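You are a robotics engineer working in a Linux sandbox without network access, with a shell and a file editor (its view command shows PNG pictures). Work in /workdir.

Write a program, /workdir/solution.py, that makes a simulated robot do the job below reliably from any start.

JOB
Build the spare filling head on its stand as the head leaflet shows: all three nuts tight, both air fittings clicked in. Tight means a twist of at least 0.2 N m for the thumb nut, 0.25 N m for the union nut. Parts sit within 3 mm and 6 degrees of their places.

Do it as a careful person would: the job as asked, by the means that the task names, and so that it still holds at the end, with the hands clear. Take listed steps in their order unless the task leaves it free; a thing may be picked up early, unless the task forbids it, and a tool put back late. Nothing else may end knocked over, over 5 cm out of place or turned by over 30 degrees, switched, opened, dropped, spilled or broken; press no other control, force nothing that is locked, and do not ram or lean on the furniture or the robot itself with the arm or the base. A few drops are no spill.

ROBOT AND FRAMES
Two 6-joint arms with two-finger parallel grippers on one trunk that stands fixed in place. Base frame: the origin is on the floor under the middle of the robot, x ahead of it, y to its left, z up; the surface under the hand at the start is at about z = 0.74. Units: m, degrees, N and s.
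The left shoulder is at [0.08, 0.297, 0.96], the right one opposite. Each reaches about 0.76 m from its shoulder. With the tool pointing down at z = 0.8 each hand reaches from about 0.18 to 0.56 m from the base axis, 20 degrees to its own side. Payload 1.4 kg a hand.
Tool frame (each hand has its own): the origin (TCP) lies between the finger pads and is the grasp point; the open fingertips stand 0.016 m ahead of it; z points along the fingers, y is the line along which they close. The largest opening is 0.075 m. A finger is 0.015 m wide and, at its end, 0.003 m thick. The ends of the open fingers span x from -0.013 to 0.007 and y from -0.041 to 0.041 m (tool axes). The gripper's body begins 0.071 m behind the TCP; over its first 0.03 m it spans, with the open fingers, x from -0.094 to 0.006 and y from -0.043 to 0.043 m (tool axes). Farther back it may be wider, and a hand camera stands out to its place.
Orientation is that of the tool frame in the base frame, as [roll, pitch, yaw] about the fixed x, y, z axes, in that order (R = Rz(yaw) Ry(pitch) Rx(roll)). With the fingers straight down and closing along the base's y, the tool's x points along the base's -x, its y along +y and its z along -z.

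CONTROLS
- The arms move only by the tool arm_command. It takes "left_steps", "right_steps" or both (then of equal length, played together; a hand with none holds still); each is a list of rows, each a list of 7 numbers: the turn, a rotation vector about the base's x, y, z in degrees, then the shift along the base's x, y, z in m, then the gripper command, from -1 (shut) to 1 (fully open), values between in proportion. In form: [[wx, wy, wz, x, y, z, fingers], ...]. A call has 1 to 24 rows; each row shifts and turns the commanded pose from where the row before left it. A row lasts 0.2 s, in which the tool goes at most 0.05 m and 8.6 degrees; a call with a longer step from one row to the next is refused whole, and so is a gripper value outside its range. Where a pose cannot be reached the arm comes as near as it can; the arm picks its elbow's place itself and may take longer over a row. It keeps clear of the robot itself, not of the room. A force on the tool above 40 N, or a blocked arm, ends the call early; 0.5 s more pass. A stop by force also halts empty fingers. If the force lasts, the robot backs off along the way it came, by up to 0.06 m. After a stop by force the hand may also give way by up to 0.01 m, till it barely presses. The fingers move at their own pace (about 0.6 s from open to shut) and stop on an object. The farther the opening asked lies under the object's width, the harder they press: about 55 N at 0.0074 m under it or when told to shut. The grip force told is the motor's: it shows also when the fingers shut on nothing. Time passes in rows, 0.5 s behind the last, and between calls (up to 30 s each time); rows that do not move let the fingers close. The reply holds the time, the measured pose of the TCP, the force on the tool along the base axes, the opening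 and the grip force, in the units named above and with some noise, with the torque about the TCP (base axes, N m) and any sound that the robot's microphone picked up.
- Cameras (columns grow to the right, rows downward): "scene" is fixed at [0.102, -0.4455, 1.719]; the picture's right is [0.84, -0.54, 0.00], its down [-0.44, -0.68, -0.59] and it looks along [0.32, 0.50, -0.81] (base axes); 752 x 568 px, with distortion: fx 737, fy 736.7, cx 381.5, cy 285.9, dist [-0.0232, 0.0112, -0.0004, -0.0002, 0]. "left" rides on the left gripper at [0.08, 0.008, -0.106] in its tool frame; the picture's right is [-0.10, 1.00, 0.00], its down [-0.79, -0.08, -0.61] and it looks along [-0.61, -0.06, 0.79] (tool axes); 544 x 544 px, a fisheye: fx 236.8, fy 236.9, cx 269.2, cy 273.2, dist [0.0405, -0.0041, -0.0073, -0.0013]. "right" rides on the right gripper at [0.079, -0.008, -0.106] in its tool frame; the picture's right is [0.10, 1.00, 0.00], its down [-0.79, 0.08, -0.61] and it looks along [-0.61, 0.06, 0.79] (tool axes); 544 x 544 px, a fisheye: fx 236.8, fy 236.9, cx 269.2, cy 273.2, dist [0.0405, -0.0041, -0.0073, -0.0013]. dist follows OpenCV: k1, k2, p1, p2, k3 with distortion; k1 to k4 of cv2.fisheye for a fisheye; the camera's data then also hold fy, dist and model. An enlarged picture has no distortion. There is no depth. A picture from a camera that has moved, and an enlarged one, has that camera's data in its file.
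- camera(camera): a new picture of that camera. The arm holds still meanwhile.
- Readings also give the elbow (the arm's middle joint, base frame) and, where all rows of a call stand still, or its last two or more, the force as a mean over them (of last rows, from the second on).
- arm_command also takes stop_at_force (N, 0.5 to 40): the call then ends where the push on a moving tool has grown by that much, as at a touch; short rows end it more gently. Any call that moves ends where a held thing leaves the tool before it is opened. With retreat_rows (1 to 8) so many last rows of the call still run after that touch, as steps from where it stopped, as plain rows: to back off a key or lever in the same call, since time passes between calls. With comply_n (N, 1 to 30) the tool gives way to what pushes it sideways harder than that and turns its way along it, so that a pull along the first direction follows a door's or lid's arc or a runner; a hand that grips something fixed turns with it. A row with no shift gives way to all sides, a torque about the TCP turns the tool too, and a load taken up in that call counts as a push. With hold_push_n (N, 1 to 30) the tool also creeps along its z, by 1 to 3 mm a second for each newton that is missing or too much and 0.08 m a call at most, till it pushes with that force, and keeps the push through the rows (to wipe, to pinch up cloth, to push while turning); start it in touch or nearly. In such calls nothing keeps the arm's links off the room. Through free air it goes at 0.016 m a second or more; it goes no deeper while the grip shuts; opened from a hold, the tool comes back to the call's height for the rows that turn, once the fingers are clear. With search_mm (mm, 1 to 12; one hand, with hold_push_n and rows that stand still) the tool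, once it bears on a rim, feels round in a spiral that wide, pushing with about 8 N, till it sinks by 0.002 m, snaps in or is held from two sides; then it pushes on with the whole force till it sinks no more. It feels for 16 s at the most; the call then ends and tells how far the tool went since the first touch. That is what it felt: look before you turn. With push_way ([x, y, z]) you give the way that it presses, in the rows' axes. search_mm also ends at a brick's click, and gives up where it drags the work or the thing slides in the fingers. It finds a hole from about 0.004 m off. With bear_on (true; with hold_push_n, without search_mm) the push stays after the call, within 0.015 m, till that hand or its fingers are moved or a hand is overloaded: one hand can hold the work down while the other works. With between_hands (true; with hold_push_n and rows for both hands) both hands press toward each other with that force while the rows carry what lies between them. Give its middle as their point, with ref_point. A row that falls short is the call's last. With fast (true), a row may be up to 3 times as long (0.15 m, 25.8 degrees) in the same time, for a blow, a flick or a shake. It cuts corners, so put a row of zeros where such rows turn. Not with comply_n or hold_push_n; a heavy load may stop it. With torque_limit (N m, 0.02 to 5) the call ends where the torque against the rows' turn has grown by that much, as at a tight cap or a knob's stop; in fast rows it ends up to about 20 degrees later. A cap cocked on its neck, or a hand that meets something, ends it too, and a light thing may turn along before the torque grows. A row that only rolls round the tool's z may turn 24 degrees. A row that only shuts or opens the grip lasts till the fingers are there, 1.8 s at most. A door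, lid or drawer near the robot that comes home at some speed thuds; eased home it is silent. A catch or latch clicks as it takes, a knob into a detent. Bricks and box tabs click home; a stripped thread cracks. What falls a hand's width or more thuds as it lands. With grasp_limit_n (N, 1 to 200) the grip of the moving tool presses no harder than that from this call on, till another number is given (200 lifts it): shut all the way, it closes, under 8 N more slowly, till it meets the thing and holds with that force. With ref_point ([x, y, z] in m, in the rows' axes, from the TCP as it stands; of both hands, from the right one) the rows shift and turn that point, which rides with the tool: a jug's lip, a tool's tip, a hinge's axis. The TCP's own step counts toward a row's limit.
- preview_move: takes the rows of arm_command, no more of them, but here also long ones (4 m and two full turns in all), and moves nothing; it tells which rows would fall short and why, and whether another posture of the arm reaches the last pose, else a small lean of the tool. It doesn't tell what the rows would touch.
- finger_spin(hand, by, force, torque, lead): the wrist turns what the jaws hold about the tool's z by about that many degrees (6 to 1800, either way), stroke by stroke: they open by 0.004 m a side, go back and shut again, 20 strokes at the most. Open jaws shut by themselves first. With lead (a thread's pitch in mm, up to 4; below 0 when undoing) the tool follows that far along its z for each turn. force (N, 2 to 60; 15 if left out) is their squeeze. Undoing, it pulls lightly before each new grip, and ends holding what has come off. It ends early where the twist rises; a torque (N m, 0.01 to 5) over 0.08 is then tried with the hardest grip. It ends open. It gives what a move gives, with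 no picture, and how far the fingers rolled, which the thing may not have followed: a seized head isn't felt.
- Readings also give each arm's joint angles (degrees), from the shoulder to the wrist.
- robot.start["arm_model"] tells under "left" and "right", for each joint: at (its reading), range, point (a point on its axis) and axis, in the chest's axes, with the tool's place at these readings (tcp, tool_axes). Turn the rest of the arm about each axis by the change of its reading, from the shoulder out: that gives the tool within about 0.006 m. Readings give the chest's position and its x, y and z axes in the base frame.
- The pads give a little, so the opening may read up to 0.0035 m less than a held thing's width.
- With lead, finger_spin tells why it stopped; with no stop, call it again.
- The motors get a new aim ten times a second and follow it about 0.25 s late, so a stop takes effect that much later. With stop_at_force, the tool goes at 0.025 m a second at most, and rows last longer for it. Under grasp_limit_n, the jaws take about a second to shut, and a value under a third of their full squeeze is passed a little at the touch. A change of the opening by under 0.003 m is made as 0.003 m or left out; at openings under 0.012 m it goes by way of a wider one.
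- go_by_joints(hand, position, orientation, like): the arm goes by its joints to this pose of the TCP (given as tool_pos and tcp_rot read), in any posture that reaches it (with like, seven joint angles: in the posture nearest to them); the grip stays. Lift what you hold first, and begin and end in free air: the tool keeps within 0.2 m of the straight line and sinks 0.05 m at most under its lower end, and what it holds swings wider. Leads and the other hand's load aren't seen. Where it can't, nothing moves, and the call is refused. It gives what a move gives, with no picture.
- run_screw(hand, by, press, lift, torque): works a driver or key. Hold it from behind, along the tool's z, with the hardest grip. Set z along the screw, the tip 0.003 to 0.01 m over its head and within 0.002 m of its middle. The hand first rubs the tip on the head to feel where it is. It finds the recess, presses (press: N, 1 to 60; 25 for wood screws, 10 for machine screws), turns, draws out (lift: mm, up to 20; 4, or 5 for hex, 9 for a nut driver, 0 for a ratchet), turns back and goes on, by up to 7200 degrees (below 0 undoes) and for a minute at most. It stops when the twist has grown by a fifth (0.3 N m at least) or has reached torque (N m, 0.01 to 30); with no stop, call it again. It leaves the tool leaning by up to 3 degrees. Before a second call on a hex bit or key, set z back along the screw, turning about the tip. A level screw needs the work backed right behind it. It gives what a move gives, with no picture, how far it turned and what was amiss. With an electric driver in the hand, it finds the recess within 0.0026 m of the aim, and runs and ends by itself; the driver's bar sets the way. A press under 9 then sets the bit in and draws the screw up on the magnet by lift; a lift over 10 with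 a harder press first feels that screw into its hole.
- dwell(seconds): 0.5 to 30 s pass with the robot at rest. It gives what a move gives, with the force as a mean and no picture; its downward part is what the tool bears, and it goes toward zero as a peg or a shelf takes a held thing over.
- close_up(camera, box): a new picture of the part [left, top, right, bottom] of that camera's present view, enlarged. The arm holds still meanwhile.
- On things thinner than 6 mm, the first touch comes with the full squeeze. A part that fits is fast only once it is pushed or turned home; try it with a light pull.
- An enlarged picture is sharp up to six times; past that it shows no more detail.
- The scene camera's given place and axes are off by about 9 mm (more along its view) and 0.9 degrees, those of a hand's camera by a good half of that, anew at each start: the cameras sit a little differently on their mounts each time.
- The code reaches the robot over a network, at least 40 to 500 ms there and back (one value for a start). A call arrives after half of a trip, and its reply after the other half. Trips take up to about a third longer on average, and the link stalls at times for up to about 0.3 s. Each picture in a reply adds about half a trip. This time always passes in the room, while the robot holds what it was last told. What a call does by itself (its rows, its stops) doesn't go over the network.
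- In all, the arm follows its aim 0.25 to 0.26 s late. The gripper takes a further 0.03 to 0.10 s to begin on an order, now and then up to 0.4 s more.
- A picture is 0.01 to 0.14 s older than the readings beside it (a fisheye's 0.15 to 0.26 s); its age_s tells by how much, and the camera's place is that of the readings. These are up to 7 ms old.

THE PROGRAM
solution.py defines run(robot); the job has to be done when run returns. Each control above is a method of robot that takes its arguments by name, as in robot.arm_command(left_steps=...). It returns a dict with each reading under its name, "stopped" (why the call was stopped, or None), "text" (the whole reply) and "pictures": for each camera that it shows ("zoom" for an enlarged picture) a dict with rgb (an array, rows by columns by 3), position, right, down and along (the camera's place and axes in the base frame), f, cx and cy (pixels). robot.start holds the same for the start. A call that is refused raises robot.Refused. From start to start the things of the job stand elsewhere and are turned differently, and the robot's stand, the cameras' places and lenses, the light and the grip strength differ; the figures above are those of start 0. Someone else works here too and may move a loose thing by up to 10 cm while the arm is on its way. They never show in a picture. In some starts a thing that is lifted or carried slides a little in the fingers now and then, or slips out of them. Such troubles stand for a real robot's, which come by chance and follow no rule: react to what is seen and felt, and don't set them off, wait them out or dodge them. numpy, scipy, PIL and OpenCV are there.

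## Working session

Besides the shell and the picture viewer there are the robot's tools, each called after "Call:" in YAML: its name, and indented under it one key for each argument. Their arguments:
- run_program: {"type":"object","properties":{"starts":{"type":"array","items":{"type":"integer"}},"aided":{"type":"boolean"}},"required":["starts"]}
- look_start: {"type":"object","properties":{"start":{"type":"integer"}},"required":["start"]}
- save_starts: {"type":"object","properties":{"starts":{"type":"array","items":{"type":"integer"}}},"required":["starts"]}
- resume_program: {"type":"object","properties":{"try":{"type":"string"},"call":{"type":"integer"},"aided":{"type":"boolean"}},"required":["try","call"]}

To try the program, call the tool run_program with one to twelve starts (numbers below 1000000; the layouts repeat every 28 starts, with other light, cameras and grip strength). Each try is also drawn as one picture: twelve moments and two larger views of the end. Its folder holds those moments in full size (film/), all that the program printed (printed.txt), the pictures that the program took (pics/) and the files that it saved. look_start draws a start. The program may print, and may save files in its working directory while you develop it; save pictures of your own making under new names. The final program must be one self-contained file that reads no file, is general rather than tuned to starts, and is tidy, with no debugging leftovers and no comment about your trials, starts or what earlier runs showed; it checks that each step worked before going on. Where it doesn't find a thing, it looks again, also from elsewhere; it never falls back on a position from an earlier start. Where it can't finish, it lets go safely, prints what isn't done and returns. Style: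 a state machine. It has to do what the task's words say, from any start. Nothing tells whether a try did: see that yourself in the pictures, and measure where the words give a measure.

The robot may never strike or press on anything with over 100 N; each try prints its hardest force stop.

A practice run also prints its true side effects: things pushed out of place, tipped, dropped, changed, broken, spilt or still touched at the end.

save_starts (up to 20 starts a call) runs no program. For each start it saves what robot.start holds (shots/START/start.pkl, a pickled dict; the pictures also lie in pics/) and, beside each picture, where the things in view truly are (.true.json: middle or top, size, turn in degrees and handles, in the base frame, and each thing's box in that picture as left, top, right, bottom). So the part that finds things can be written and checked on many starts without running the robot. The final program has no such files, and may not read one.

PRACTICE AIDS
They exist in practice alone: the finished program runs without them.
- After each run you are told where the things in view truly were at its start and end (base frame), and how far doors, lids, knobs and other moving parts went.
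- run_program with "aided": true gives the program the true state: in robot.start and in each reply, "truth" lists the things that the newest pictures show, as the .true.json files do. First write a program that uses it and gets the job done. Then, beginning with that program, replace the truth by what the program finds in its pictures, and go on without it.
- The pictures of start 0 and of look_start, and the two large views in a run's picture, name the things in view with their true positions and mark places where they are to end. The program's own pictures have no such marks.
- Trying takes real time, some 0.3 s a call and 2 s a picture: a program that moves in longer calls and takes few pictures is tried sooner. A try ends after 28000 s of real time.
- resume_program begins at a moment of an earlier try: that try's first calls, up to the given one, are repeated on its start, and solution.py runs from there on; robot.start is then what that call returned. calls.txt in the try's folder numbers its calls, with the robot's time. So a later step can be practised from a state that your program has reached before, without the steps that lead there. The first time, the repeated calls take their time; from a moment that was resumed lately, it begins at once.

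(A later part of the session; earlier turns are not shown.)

Call:
run_program:
  starts: [1,2,3,4,5,7,9,11,12,15,16,18]
  aided: true

```text
start 1: the program ran to its end; ended at 109 s after 93 calls; force stops 0; side effects: none; picture: runs/019_start1/film.png
truly, at the start (base frame, m): drip dish middle [0.667, -0.241, 0.749], turned -132.0 degrees; buffer middle [0.386, 0.291, 0.746], turned 138.0 degrees; buffer middle [0.527, 0.132, 0.746], turned 126.0 degrees; carrier plate middle [0.3, 0.138, 0.748], turned -93.0 degrees; valve body middle [0.511, -0.062, 0.779], turned -102.0 degrees; nozzle liner middle [0.258, 0.449, 0.791], turned 55.0 degrees; valve stem middle [0.253, 0.376, 0.789], turned -173.0 degrees; valve spring middle [0.268, -0.035, 0.753], turned 121.0 degrees; valve gasket middle [0.31, -0.167, 0.75], turned -88.0 degrees; air cylinder middle [0.39, 0.113, 0.764], turned -76.0 degrees; cap gripper middle [0.531, 0.259, 0.78], turned 31.0 degrees; photo eye middle [0.283, 0.33, 0.763], turned -100.0 degrees; thumb nut middle [0.532, 0.05, 0.75], turned -142.0 degrees; thumb nut middle [0.377, -0.138, 0.75], turned 52.0 degrees; union nut middle [0.382, -0.029, 0.757], turned 1.0 degrees; blue air fitting middle [0.459, 0.196, 0.756], turned 5.0 degrees
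truly, at the end (base frame, m): drip dish middle [0.667, -0.241, 0.749], turned -132.0 degrees; buffer middle [0.386, 0.291, 0.746], turned 138.0 degrees; buffer middle [0.527, 0.132, 0.746], turned 126.0 degrees; carrier plate middle [0.3, 0.138, 0.748], turned -93.0 degrees; valve body middle [0.511, -0.062, 0.779], turned -102.0 degrees; nozzle liner middle [0.258, 0.449, 0.791], turned 55.0 degrees; valve stem middle [0.253, 0.376, 0.789], turned -173.0 degrees; valve spring middle [0.268, -0.035, 0.753], turned 121.0 degrees; valve gasket middle [0.31, -0.167, 0.75], turned -88.0 degrees; air cylinder middle [0.39, 0.113, 0.764], turned -76.0 degrees; cap gripper middle [0.531, 0.259, 0.78], turned 31.0 degrees; photo eye middle [0.283, 0.33, 0.763], turned -100.0 degrees; thumb nut middle [0.532, 0.05, 0.75], turned -142.0 degrees; thumb nut middle [0.377, -0.138, 0.75], turned 52.0 degrees; union nut middle [0.382, -0.029, 0.757], turned 1.0 degrees; blue air fitting middle [0.459, 0.196, 0.756], turned 5.0 degrees
done 0 troubles 0 cpu 4

start 2: the program ran to its end; ended at 114 s after 97 calls; force stops 0; side effects: none; picture: runs/019_start2/film.png
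truly, at the start (base frame, m): drip dish middle [0.419, -0.406, 0.749], turned -159.0 degrees; buffer middle [0.6, 0.143, 0.746], turned 97.0 degrees; buffer middle [0.399, -0.139, 0.746], turned -122.0 degrees; carrier plate middle [0.329, 0.033, 0.748], turned -78.0 degrees; valve body middle [0.584, -0.139, 0.779], turned -78.0 degrees; nozzle liner middle [0.445, 0.402, 0.791], turned 59.0 degrees; valve stem middle [0.294, 0.248, 0.789], turned 38.0 degrees; valve spring middle [0.59, -0.442, 0.753], turned 133.0 degrees; valve gasket middle [0.352, -0.274, 0.75], turned -94.0 degrees; air cylinder middle [0.497, -0.167, 0.764], turned -99.0 degrees; cap gripper middle [0.445, 0.132, 0.78], turned 78.0 degrees; photo eye middle [0.585, 0.202, 0.763], turned -89.0 degrees; thumb nut middle [0.445, -0.01, 0.75], turned -74.0 degrees; thumb nut middle [0.421, -0.261, 0.75], turned -76.0 degrees; union nut middle [0.6, -0.263, 0.757], turned 153.0 degrees; blue air fitting middle [0.508, 0.0, 0.756], turned 0.0 degrees
truly, at the end (base frame, m): drip dish middle [0.419, -0.406, 0.749], turned -159.0 degrees; buffer middle [0.6, 0.143, 0.746], turned 97.0 degrees; buffer middle [0.399, -0.139, 0.746], turned -122.0 degrees; carrier plate middle [0.329, 0.033, 0.748], turned -78.0 degrees; valve body middle [0.584, -0.139, 0.779], turned -78.0 degrees; nozzle liner middle [0.445, 0.402, 0.791], turned 59.0 degrees; valve stem middle [0.294, 0.248, 0.789], turned 38.0 degrees; valve spring middle [0.59, -0.442, 0.753], turned 133.0 degrees; valve gasket middle [0.352, -0.274, 0.75], turned -94.0 degrees; air cylinder middle [0.497, -0.167, 0.764], turned -99.0 degrees; cap gripper middle [0.445, 0.132, 0.78], turned 78.0 degrees; photo eye middle [0.585, 0.202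, 0.763], turned -89.0 degrees; thumb nut middle [0.445, -0.01, 0.75], turned -74.0 degrees; thumb nut middle [0.421, -0.261, 0.75], turned -76.0 degrees; union nut middle [0.6, -0.263, 0.757], turned 153.0 degrees; blue air fitting middle [0.508, 0.0, 0.756], turned 0.0 degrees
done 0 troubles 0 cpu 4

start 3: the program ran to its end; ended at 131 s after 96 calls; force stops 0; side effects: none; picture: runs/019_start3/film.png
truly, at the start (base frame, m): drip dish middle [0.406, -0.171, 0.749], turned 102.0 degrees; buffer middle [0.382, 0.273, 0.746], turned 81.0 degrees; buffer middle [0.351, -0.083, 0.746], turned 70.0 degrees; carrier plate middle [0.247, 0.159, 0.748], turned -89.0 degrees; valve body middle [0.541, -0.265, 0.779], turned 11.0 degrees; nozzle liner middle [0.645, 0.401, 0.791], turned -176.0 degrees; valve stem middle [0.567, 0.078, 0.789], turned -77.0 degrees; valve spring middle [0.385, 0.0, 0.753], turned -174.0 degrees; valve gasket middle [0.305, -0.17, 0.75], turned -90.0 degrees; air cylinder middle [0.543, -0.085, 0.764], turned 99.0 degrees; cap gripper middle [0.528, 0.287, 0.78], turned 114.0 degrees; photo eye middle [0.326, 0.266, 0.763], turned -176.0 degrees; thumb nut middle [0.546, 0.168, 0.75], turned -167.0 degrees; thumb nut middle [0.41, -0.282, 0.75], turned -107.0 degrees; union nut middle [0.451, -0.063, 0.757], turned -82.0 degrees; blue air fitting middle [0.369, 0.076, 0.748], turned -21.0 degrees
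truly, at the end (base frame, m): drip dish middle [0.406, -0.171, 0.749], turned 102.0 degrees; buffer middle [0.382, 0.273, 0.746], turned 81.0 degrees; buffer middle [0.351, -0.083, 0.746], turned 70.0 degrees; carrier plate middle [0.247, 0.159, 0.748], turned -89.0 degrees; valve body middle [0.541, -0.265, 0.779], turned 11.0 degrees; nozzle liner middle [0.645, 0.401, 0.791], turned -176.0 degrees; valve stem middle [0.567, 0.078, 0.789], turned -77.0 degrees; valve spring middle [0.385, 0.0, 0.753], turned -174.0 degrees; valve gasket middle [0.305, -0.17, 0.75], turned -90.0 degrees; air cylinder middle [0.543, -0.085, 0.764], turned 99.0 degrees; cap gripper middle [0.528, 0.287, 0.78], turned 114.0 degrees; photo eye middle [0.326, 0.266, 0.763], turned -176.0 degrees; thumb nut middle [0.546, 0.168, 0.75], turned -167.0 degrees; thumb nut middle [0.41, -0.282, 0.75], turned -107.0 degrees; union nut middle [0.451, -0.063, 0.757], turned -82.0 degrees; blue air fitting middle [0.369, 0.076, 0.748], turned -21.0 degrees
done 0 troubles 0 cpu 4

start 4: the program ran to its end; ended at 117 s after 97 calls; force stops 0; side effects: none; picture: runs/019_start4/film.png
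truly, at the start (base frame, m): drip dish middle [0.296, -0.165, 0.749], turned 57.0 degrees; buffer middle [0.35, 0.645, 0.746], turned 171.0 degrees; buffer middle [0.368, 0.335, 0.746], turned -130.0 degrees; carrier plate middle [0.25, 0.292, 0.748], turned -90.0 degrees; valve body middle [0.372, 0.175, 0.779], turned 92.0 degrees; nozzle liner middle [0.486, 0.302, 0.799], turned -42.0 degrees; valve stem middle [0.431, 0.427, 0.789], turned -67.0 degrees; valve spring middle [0.511, -0.052, 0.753], turned 157.0 degrees; valve gasket middle [0.305, -0.02, 0.75], turned -90.0 degrees; air cylinder middle [0.641, -0.074, 0.764], turned -49.0 degrees; cap gripper middle [0.501, 0.655, 0.78], turned -23.0 degrees; photo eye middle [0.584, 0.396, 0.763], turned -21.0 degrees; thumb nut middle [0.543, 0.174, 0.75], turned 69.0 degrees; thumb nut middle [0.251, 0.064, 0.75], turned -113.0 degrees; union nut middle [0.466, 0.073, 0.757], turned -161.0 degrees; blue air fitting middle [0.533, 0.434, 0.748], turned -96.0 degrees
truly, at the end (base frame, m): drip dish middle [0.296, -0.165, 0.749], turned 57.0 degrees; buffer middle [0.35, 0.645, 0.746], turned 171.0 degrees; buffer middle [0.368, 0.335, 0.746], turned -130.0 degrees; carrier plate middle [0.25, 0.292, 0.748], turned -90.0 degrees; valve body middle [0.372, 0.175, 0.779], turned 92.0 degrees; nozzle liner middle [0.486, 0.302, 0.799], turned -42.0 degrees; valve stem middle [0.431, 0.427, 0.789], turned -67.0 degrees; valve spring middle [0.511, -0.052, 0.753], turned 157.0 degrees; valve gasket middle [0.305, -0.02, 0.75], turned -90.0 degrees; air cylinder middle [0.641, -0.074, 0.764], turned -49.0 degrees; cap gripper middle [0.501, 0.655, 0.78], turned -23.0 degrees; photo eye middle [0.584, 0.396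, 0.763], turned -21.0 degrees; thumb nut middle [0.543, 0.174, 0.75], turned 69.0 degrees; thumb nut middle [0.251, 0.064, 0.75], turned -113.0 degrees; union nut middle [0.466, 0.073, 0.757], turned -161.0 degrees; blue air fitting middle [0.533, 0.434, 0.748], turned -96.0 degrees
done 0 troubles 0 cpu 4

start 5: the program ran to its end; ended at 110 s after 92 calls; force stops 0; side effects: none; picture: runs/019_start5/film.png
truly, at the start (base frame, m): drip dish middle [0.755, -0.233, 0.749], turned -78.0 degrees; buffer middle [0.398, 0.483, 0.746], turned 99.0 degrees; buffer middle [0.44, -0.147, 0.746], turned -40.0 degrees; carrier plate middle [0.297, 0.119, 0.748], turned 88.0 degrees; valve body middle [0.518, -0.063, 0.779], turned 124.0 degrees; nozzle liner middle [0.717, 0.499, 0.791], turned -65.0 degrees; valve stem middle [0.363, 0.295, 0.789], turned -54.0 degrees; valve spring middle [0.447, -0.228, 0.753], turned 75.0 degrees; valve gasket middle [0.355, -0.17, 0.75], turned -90.0 degrees; air cylinder middle [0.369, -0.267, 0.764], turned -114.0 degrees; cap gripper middle [0.43, 0.17, 0.78], turned -6.0 degrees; photo eye middle [0.541, 0.485, 0.763], turned -175.0 degrees; thumb nut middle [0.442, 0.094, 0.75], turned -120.0 degrees; thumb nut middle [0.534, -0.295, 0.75], turned -35.0 degrees; union nut middle [0.395, 0.004, 0.757], turned -58.0 degrees; blue air fitting middle [0.62, 0.443, 0.748], turned 125.0 degrees
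truly, at the end (base frame, m): drip dish middle [0.755, -0.233, 0.749], turned -78.0 degrees; buffer middle [0.398, 0.483, 0.746], turned 99.0 degrees; buffer middle [0.44, -0.147, 0.746], turned -40.0 degrees; carrier plate middle [0.297, 0.119, 0.748], turned 88.0 degrees; valve body middle [0.518, -0.063, 0.779], turned 124.0 degrees; nozzle liner middle [0.717, 0.499, 0.791], turned -65.0 degrees; valve stem middle [0.363, 0.295, 0.789], turned -54.0 degrees; valve spring middle [0.447, -0.228, 0.753], turned 75.0 degrees; valve gasket middle [0.355, -0.17, 0.75], turned -90.0 degrees; air cylinder middle [0.369, -0.267, 0.764], turned -114.0 degrees; cap gripper middle [0.43, 0.17, 0.78], turned -6.0 degrees; photo eye middle [0.541, 0.485, 0.763], turned -175.0 degrees; thumb nut middle [0.442, 0.094, 0.75], turned -120.0 degrees; thumb nut middle [0.534, -0.295, 0.75], turned -35.0 degrees; union nut middle [0.395, 0.004, 0.757], turned -58.0 degrees; blue air fitting middle [0.62, 0.443, 0.748], turned 125.0 degrees
done 0 troubles 0 cpu 4

start 7: the program ran to its end; ended at 125 s after 97 calls; force stops 0; side effects: none; picture: runs/019_start7/film.png
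truly, at the start (base frame, m): drip dish middle [0.476, -0.222, 0.749], turned 39.0 degrees; buffer middle [0.345, 0.453, 0.746], turned 12.0 degrees; buffer middle [0.368, 0.134, 0.746], turned 177.0 degrees; carrier plate middle [0.267, 0.088, 0.748], turned -97.0 degrees; valve body middle [0.594, -0.263, 0.779], turned -75.0 degrees; nozzle liner middle [0.456, 0.426, 0.791], turned 126.0 degrees; valve stem middle [0.29, 0.426, 0.789], turned -73.0 degrees; valve spring middle [0.395, 0.002, 0.753], turned -57.0 degrees; valve gasket middle [0.305, -0.22, 0.75], turned -90.0 degrees; air cylinder middle [0.514, -0.397, 0.764], turned -88.0 degrees; cap gripper middle [0.56, 0.209, 0.78], turned 18.0 degrees; photo eye middle [0.403, 0.179, 0.763], turned 158.0 degrees; thumb nut middle [0.402, 0.08, 0.75], turned -105.0 degrees; thumb nut middle [0.549, 0.004, 0.75], turned -163.0 degrees; union nut middle [0.287, -0.13, 0.757], turned -142.0 degrees; blue air fitting middle [0.421, 0.305, 0.755], turned -56.0 degrees
truly, at the end (base frame, m): drip dish middle [0.476, -0.222, 0.749], turned 39.0 degrees; buffer middle [0.345, 0.453, 0.746], turned 12.0 degrees; buffer middle [0.368, 0.134, 0.746], turned 177.0 degrees; carrier plate middle [0.267, 0.088, 0.748], turned -97.0 degrees; valve body middle [0.594, -0.263, 0.779], turned -75.0 degrees; nozzle liner middle [0.456, 0.426, 0.791], turned 126.0 degrees; valve stem middle [0.29, 0.426, 0.789], turned -73.0 degrees; valve spring middle [0.395, 0.002, 0.753], turned -57.0 degrees; valve gasket middle [0.305, -0.22, 0.75], turned -90.0 degrees; air cylinder middle [0.514, -0.397, 0.764], turned -88.0 degrees; cap gripper middle [0.56, 0.209, 0.78], turned 18.0 degrees; photo eye middle [0.403, 0.179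, 0.763], turned 158.0 degrees; thumb nut middle [0.402, 0.08, 0.75], turned -105.0 degrees; thumb nut middle [0.549, 0.004, 0.75], turned -163.0 degrees; union nut middle [0.287, -0.13, 0.757], turned -142.0 degrees; blue air fitting middle [0.421, 0.305, 0.755], turned -56.0 degrees
done 0 troubles 0 cpu 4

start 9: the program ran to its end; ended at 130 s after 97 calls; force stops 0; side effects: none; picture: runs/019_start9/film.png
truly, at the start (base frame, m): drip dish middle [0.453, -0.392, 0.749], turned -146.0 degrees; buffer middle [0.589, -0.069, 0.746], turned 4.0 degrees; buffer middle [0.296, 0.407, 0.746], turned -114.0 degrees; carrier plate middle [0.309, 0.013, 0.748], turned -83.0 degrees; valve body middle [0.649, -0.417, 0.779], turned -33.0 degrees; nozzle liner middle [0.521, 0.015, 0.799], turned 143.0 degrees; valve stem middle [0.603, 0.149, 0.789], turned -118.0 degrees; valve spring middle [0.592, -0.167, 0.753], turned -70.0 degrees; valve gasket middle [0.355, -0.27, 0.75], turned -90.0 degrees; air cylinder middle [0.562, -0.325, 0.764], turned -2.0 degrees; cap gripper middle [0.325, 0.286, 0.78], turned -70.0 degrees; photo eye middle [0.456, 0.063, 0.763], turned 158.0 degrees; thumb nut middle [0.412, 0.185, 0.75], turned 156.0 degrees; thumb nut middle [0.526, 0.171, 0.75], turned 9.0 degrees; union nut middle [0.508, -0.234, 0.757], turned -72.0 degrees; blue air fitting middle [0.416, 0.127, 0.748], turned -103.0 degrees
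truly, at the end (base frame, m): drip dish middle [0.453, -0.392, 0.749], turned -146.0 degrees; buffer middle [0.589, -0.069, 0.746], turned 4.0 degrees; buffer middle [0.296, 0.407, 0.746], turned -114.0 degrees; carrier plate middle [0.309, 0.013, 0.748], turned -83.0 degrees; valve body middle [0.649, -0.417, 0.779], turned -33.0 degrees; nozzle liner middle [0.521, 0.015, 0.799], turned 143.0 degrees; valve stem middle [0.603, 0.149, 0.789], turned -118.0 degrees; valve spring middle [0.592, -0.167, 0.753], turned -70.0 degrees; valve gasket middle [0.355, -0.27, 0.75], turned -90.0 degrees; air cylinder middle [0.562, -0.325, 0.764], turned -2.0 degrees; cap gripper middle [0.325, 0.286, 0.78], turned -70.0 degrees; photo eye middle [0.456, 0.063, 0.763], turned 158.0 degrees; thumb nut middle [0.412, 0.185, 0.75], turned 156.0 degrees; thumb nut middle [0.526, 0.171, 0.75], turned 9.0 degrees; union nut middle [0.508, -0.234, 0.757], turned -72.0 degrees; blue air fitting middle [0.416, 0.127, 0.748], turned -103.0 degrees
done 0 troubles 0 cpu 4

start 11: the program ran to its end; ended at 130 s after 98 calls; force stops 0; side effects: none; picture: runs/019_start11/film.png
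truly, at the start (base frame, m): drip dish middle [0.645, -0.246, 0.749], turned 165.0 degrees; buffer middle [0.312, 0.401, 0.746], turned -99.0 degrees; buffer middle [0.407, 0.085, 0.746], turned 167.0 degrees; carrier plate middle [0.326, 0.165, 0.748], turned -85.0 degrees; valve body middle [0.406, -0.279, 0.779], turned -50.0 degrees; nozzle liner middle [0.606, 0.116, 0.76], turned 65.0 degrees; valve stem middle [0.332, 0.335, 0.789], turned 102.0 degrees; valve spring middle [0.463, 0.005, 0.753], turned 161.0 degrees; valve gasket middle [0.355, -0.12, 0.75], turned -90.0 degrees; air cylinder middle [0.593, -0.156, 0.764], turned -132.0 degrees; cap gripper middle [0.415, 0.266, 0.78], turned 165.0 degrees; photo eye middle [0.338, 0.538, 0.763], turned 115.0 degrees; thumb nut middle [0.371, -0.002, 0.75], turned 94.0 degrees; thumb nut middle [0.32, -0.216, 0.75], turned -98.0 degrees; union nut middle [0.499, -0.106, 0.757], turned -121.0 degrees; blue air fitting middle [0.506, 0.233, 0.756], turned -110.0 degrees
truly, at the end (base frame, m): drip dish middle [0.645, -0.246, 0.749], turned 165.0 degrees; buffer middle [0.312, 0.401, 0.746], turned -99.0 degrees; buffer middle [0.407, 0.085, 0.746], turned 167.0 degrees; carrier plate middle [0.326, 0.165, 0.748], turned -85.0 degrees; valve body middle [0.406, -0.279, 0.779], turned -50.0 degrees; nozzle liner middle [0.606, 0.116, 0.76], turned 65.0 degrees; valve stem middle [0.332, 0.335, 0.789], turned 102.0 degrees; valve spring middle [0.463, 0.005, 0.753], turned 161.0 degrees; valve gasket middle [0.355, -0.12, 0.75], turned -90.0 degrees; air cylinder middle [0.593, -0.156, 0.764], turned -132.0 degrees; cap gripper middle [0.415, 0.266, 0.78], turned 165.0 degrees; photo eye middle [0.338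, 0.538, 0.763], turned 115.0 degrees; thumb nut middle [0.371, -0.002, 0.75], turned 94.0 degrees; thumb nut middle [0.32, -0.216, 0.75], turned -98.0 degrees; union nut middle [0.499, -0.106, 0.757], turned -121.0 degrees; blue air fitting middle [0.506, 0.233, 0.756], turned -110.0 degrees
done 0 troubles 0 cpu 4

start 12: the program ran to its end; ended at 120 s after 99 calls; force stops 0; side effects: none; picture: runs/019_start12/film.png
truly, at the start (base frame, m): drip dish middle [0.463, -0.23, 0.749], turned -42.0 degrees; buffer middle [0.362, 0.074, 0.746], turned 56.0 degrees; buffer middle [0.252, 0.43, 0.746], turned 84.0 degrees; carrier plate middle [0.248, 0.159, 0.748], turned -92.0 degrees; valve body middle [0.512, -0.067, 0.779], turned 45.0 degrees; nozzle liner middle [0.326, 0.137, 0.764], turned -120.0 degrees; valve stem middle [0.393, 0.255, 0.789], turned 86.0 degrees; valve spring middle [0.605, -0.24, 0.753], turned -129.0 degrees; valve gasket middle [0.302, -0.17, 0.75], turned -97.0 degrees; air cylinder middle [0.552, 0.125, 0.764], turned -95.0 degrees; cap gripper middle [0.651, 0.446, 0.78], turned 59.0 degrees; photo eye middle [0.523, 0.246, 0.763], turned 0.0 degrees; thumb nut middle [0.277, -0.019, 0.75], turned 110.0 degrees; thumb nut middle [0.371, -0.158, 0.75], turned 135.0 degrees; union nut middle [0.4, -0.042, 0.757], turned -98.0 degrees; blue air fitting middle [0.454, 0.093, 0.756], turned 11.0 degrees
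truly, at the end (base frame, m): drip dish middle [0.463, -0.23, 0.749], turned -42.0 degrees; buffer middle [0.362, 0.074, 0.746], turned 56.0 degrees; buffer middle [0.252, 0.43, 0.746], turned 84.0 degrees; carrier plate middle [0.248, 0.159, 0.748], turned -92.0 degrees; valve body middle [0.512, -0.067, 0.779], turned 45.0 degrees; nozzle liner middle [0.326, 0.137, 0.764], turned -120.0 degrees; valve stem middle [0.393, 0.255, 0.789], turned 86.0 degrees; valve spring middle [0.605, -0.24, 0.753], turned -129.0 degrees; valve gasket middle [0.302, -0.17, 0.75], turned -97.0 degrees; air cylinder middle [0.552, 0.125, 0.764], turned -95.0 degrees; cap gripper middle [0.651, 0.446, 0.78], turned 59.0 degrees; photo eye middle [0.523, 0.246, 0.763], turned 0.0 degrees; thumb nut middle [0.277, -0.019, 0.75], turned 110.0 degrees; thumb nut middle [0.371, -0.158, 0.75], turned 135.0 degrees; union nut middle [0.4, -0.042, 0.757], turned -98.0 degrees; blue air fitting middle [0.454, 0.093, 0.756], turned 11.0 degrees
done 0 troubles 0 cpu 4

start 15: the program ran to its end; ended at 109 s after 97 calls; force stops 0; side effects: none; picture: runs/019_start15/film.png
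truly, at the start (base frame, m): drip dish middle [0.641, -0.338, 0.749], turned 154.0 degrees; buffer middle [0.433, 0.028, 0.746], turned 112.0 degrees; buffer middle [0.406, 0.171, 0.746], turned -17.0 degrees; carrier plate middle [0.352, 0.004, 0.748], turned -95.0 degrees; valve body middle [0.569, -0.15, 0.779], turned 151.0 degrees; nozzle liner middle [0.541, 0.189, 0.774], turned -172.0 degrees; valve stem middle [0.314, 0.171, 0.789], turned 8.0 degrees; valve spring middle [0.712, -0.242, 0.753], turned 46.0 degrees; valve gasket middle [0.355, -0.27, 0.75], turned -90.0 degrees; air cylinder middle [0.47, -0.279, 0.764], turned -117.0 degrees; cap gripper middle [0.582, 0.032, 0.78], turned 100.0 degrees; photo eye middle [0.598, 0.257, 0.763], turned -69.0 degrees; thumb nut middle [0.569, -0.226, 0.75], turned 160.0 degrees; thumb nut middle [0.46, -0.129, 0.75], turned 60.0 degrees; union nut middle [0.431, -0.362, 0.757], turned -172.0 degrees; blue air fitting middle [0.488, 0.395, 0.748], turned 75.0 degrees
truly, at the end (base frame, m): drip dish middle [0.641, -0.338, 0.749], turned 154.0 degrees; buffer middle [0.433, 0.028, 0.746], turned 112.0 degrees; buffer middle [0.406, 0.171, 0.746], turned -17.0 degrees; carrier plate middle [0.352, 0.004, 0.748], turned -95.0 degrees; valve body middle [0.569, -0.15, 0.779], turned 151.0 degrees; nozzle liner middle [0.541, 0.189, 0.774], turned -172.0 degrees; valve stem middle [0.314, 0.171, 0.789], turned 8.0 degrees; valve spring middle [0.712, -0.242, 0.753], turned 46.0 degrees; valve gasket middle [0.355, -0.27, 0.75], turned -90.0 degrees; air cylinder middle [0.47, -0.279, 0.764], turned -117.0 degrees; cap gripper middle [0.582, 0.032, 0.78], turned 100.0 degrees; photo eye middle [0.598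, 0.257, 0.763], turned -69.0 degrees; thumb nut middle [0.569, -0.226, 0.75], turned 160.0 degrees; thumb nut middle [0.46, -0.129, 0.75], turned 60.0 degrees; union nut middle [0.431, -0.362, 0.757], turned -172.0 degrees; blue air fitting middle [0.488, 0.395, 0.748], turned 75.0 degrees
done 0 troubles 0 cpu 4

start 16: the program ran to its end; ended at 119 s after 96 calls; force stops 0; side effects: none; picture: runs/019_start16/film.png
truly, at the start (base frame, m): drip dish middle [0.455, -0.296, 0.749], turned 169.0 degrees; buffer middle [0.654, 0.01, 0.746], turned 104.0 degrees; buffer middle [0.363, 0.207, 0.746], turned 176.0 degrees; carrier plate middle [0.373, -0.032, 0.748], turned 87.0 degrees; valve body middle [0.622, -0.105, 0.779], turned -97.0 degrees; nozzle liner middle [0.556, 0.063, 0.799], turned 178.0 degrees; valve stem middle [0.432, 0.146, 0.789], turned 123.0 degrees; valve spring middle [0.444, -0.158, 0.753], turned -141.0 degrees; valve gasket middle [0.401, -0.216, 0.75], turned -90.0 degrees; air cylinder middle [0.556, -0.266, 0.764], turned -54.0 degrees; cap gripper middle [0.354, 0.366, 0.78], turned -40.0 degrees; photo eye middle [0.341, 0.274, 0.748], turned 94.0 degrees; thumb nut middle [0.509, 0.224, 0.75], turned -43.0 degrees; thumb nut middle [0.485, -0.215, 0.75], turned -153.0 degrees; union nut middle [0.519, -0.109, 0.757], turned 28.0 degrees; blue air fitting middle [0.47, 0.034, 0.748], turned -131.0 degrees
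truly, at the end (base frame, m): drip dish middle [0.455, -0.296, 0.749], turned 169.0 degrees; buffer middle [0.654, 0.01, 0.746], turned 104.0 degrees; buffer middle [0.363, 0.207, 0.746], turned 176.0 degrees; carrier plate middle [0.373, -0.032, 0.748], turned 87.0 degrees; valve body middle [0.622, -0.105, 0.779], turned -97.0 degrees; nozzle liner middle [0.556, 0.063, 0.799], turned 178.0 degrees; valve stem middle [0.432, 0.146, 0.789], turned 123.0 degrees; valve spring middle [0.444, -0.158, 0.753], turned -141.0 degrees; valve gasket middle [0.401, -0.216, 0.75], turned -90.0 degrees; air cylinder middle [0.556, -0.266, 0.764], turned -54.0 degrees; cap gripper middle [0.354, 0.366, 0.78], turned -40.0 degrees; photo eye middle [0.341, 0.274, 0.748], turned 94.0 degrees; thumb nut middle [0.509, 0.224, 0.75], turned -43.0 degrees; thumb nut middle [0.485, -0.215, 0.75], turned -153.0 degrees; union nut middle [0.519, -0.109, 0.757], turned 28.0 degrees; blue air fitting middle [0.47, 0.034, 0.748], turned -131.0 degrees
done 0 troubles 0 cpu 4

start 18: the program ran to its end; ended at 118 s after 98 calls; force stops 0; side effects: none; picture: runs/019_start18/film.png
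truly, at the start (base frame, m): drip dish middle [0.328, -0.311, 0.749], turned -129.0 degrees; buffer middle [0.391, 0.006, 0.746], turned 14.0 degrees; buffer middle [0.355, 0.46, 0.746], turned 46.0 degrees; carrier plate middle [0.316, 0.089, 0.748], turned 93.0 degrees; valve body middle [0.486, -0.153, 0.779], turned -101.0 degrees; nozzle liner middle [0.56, 0.097, 0.775], turned 93.0 degrees; valve stem middle [0.614, 0.394, 0.789], turned 149.0 degrees; valve spring middle [0.467, -0.33, 0.753], turned 15.0 degrees; valve gasket middle [0.305, -0.22, 0.75], turned -90.0 degrees; air cylinder middle [0.519, -0.25, 0.764], turned 65.0 degrees; cap gripper middle [0.392, 0.167, 0.78], turned 101.0 degrees; photo eye middle [0.434, 0.233, 0.763], turned -160.0 degrees; thumb nut middle [0.261, 0.399, 0.75], turned 180.0 degrees; thumb nut middle [0.526, -0.048, 0.75], turned -15.0 degrees; union nut middle [0.357, -0.13, 0.757], turned -161.0 degrees; blue air fitting middle [0.387, 0.067, 0.748], turned -13.0 degrees
truly, at the end (base frame, m): drip dish middle [0.328, -0.311, 0.749], turned -129.0 degrees; buffer middle [0.391, 0.006, 0.746], turned 14.0 degrees; buffer middle [0.355, 0.46, 0.746], turned 46.0 degrees; carrier plate middle [0.316, 0.089, 0.748], turned 93.0 degrees; valve body middle [0.486, -0.153, 0.779], turned -101.0 degrees; nozzle liner middle [0.56, 0.097, 0.775], turned 93.0 degrees; valve stem middle [0.614, 0.394, 0.789], turned 149.0 degrees; valve spring middle [0.467, -0.33, 0.753], turned 15.0 degrees; valve gasket middle [0.305, -0.22, 0.75], turned -90.0 degrees; air cylinder middle [0.519, -0.25, 0.764], turned 65.0 degrees; cap gripper middle [0.392, 0.167, 0.78], turned 101.0 degrees; photo eye middle [0.434, 0.233,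 0.763], turned -160.0 degrees; thumb nut middle [0.261, 0.399, 0.75], turned 180.0 degrees; thumb nut middle [0.526, -0.048, 0.75], turned -15.0 degrees; union nut middle [0.357, -0.13, 0.757], turned -161.0 degrees; blue air fitting middle [0.387, 0.067, 0.748], turned -13.0 degrees
done 0 troubles 0 cpu 4
```

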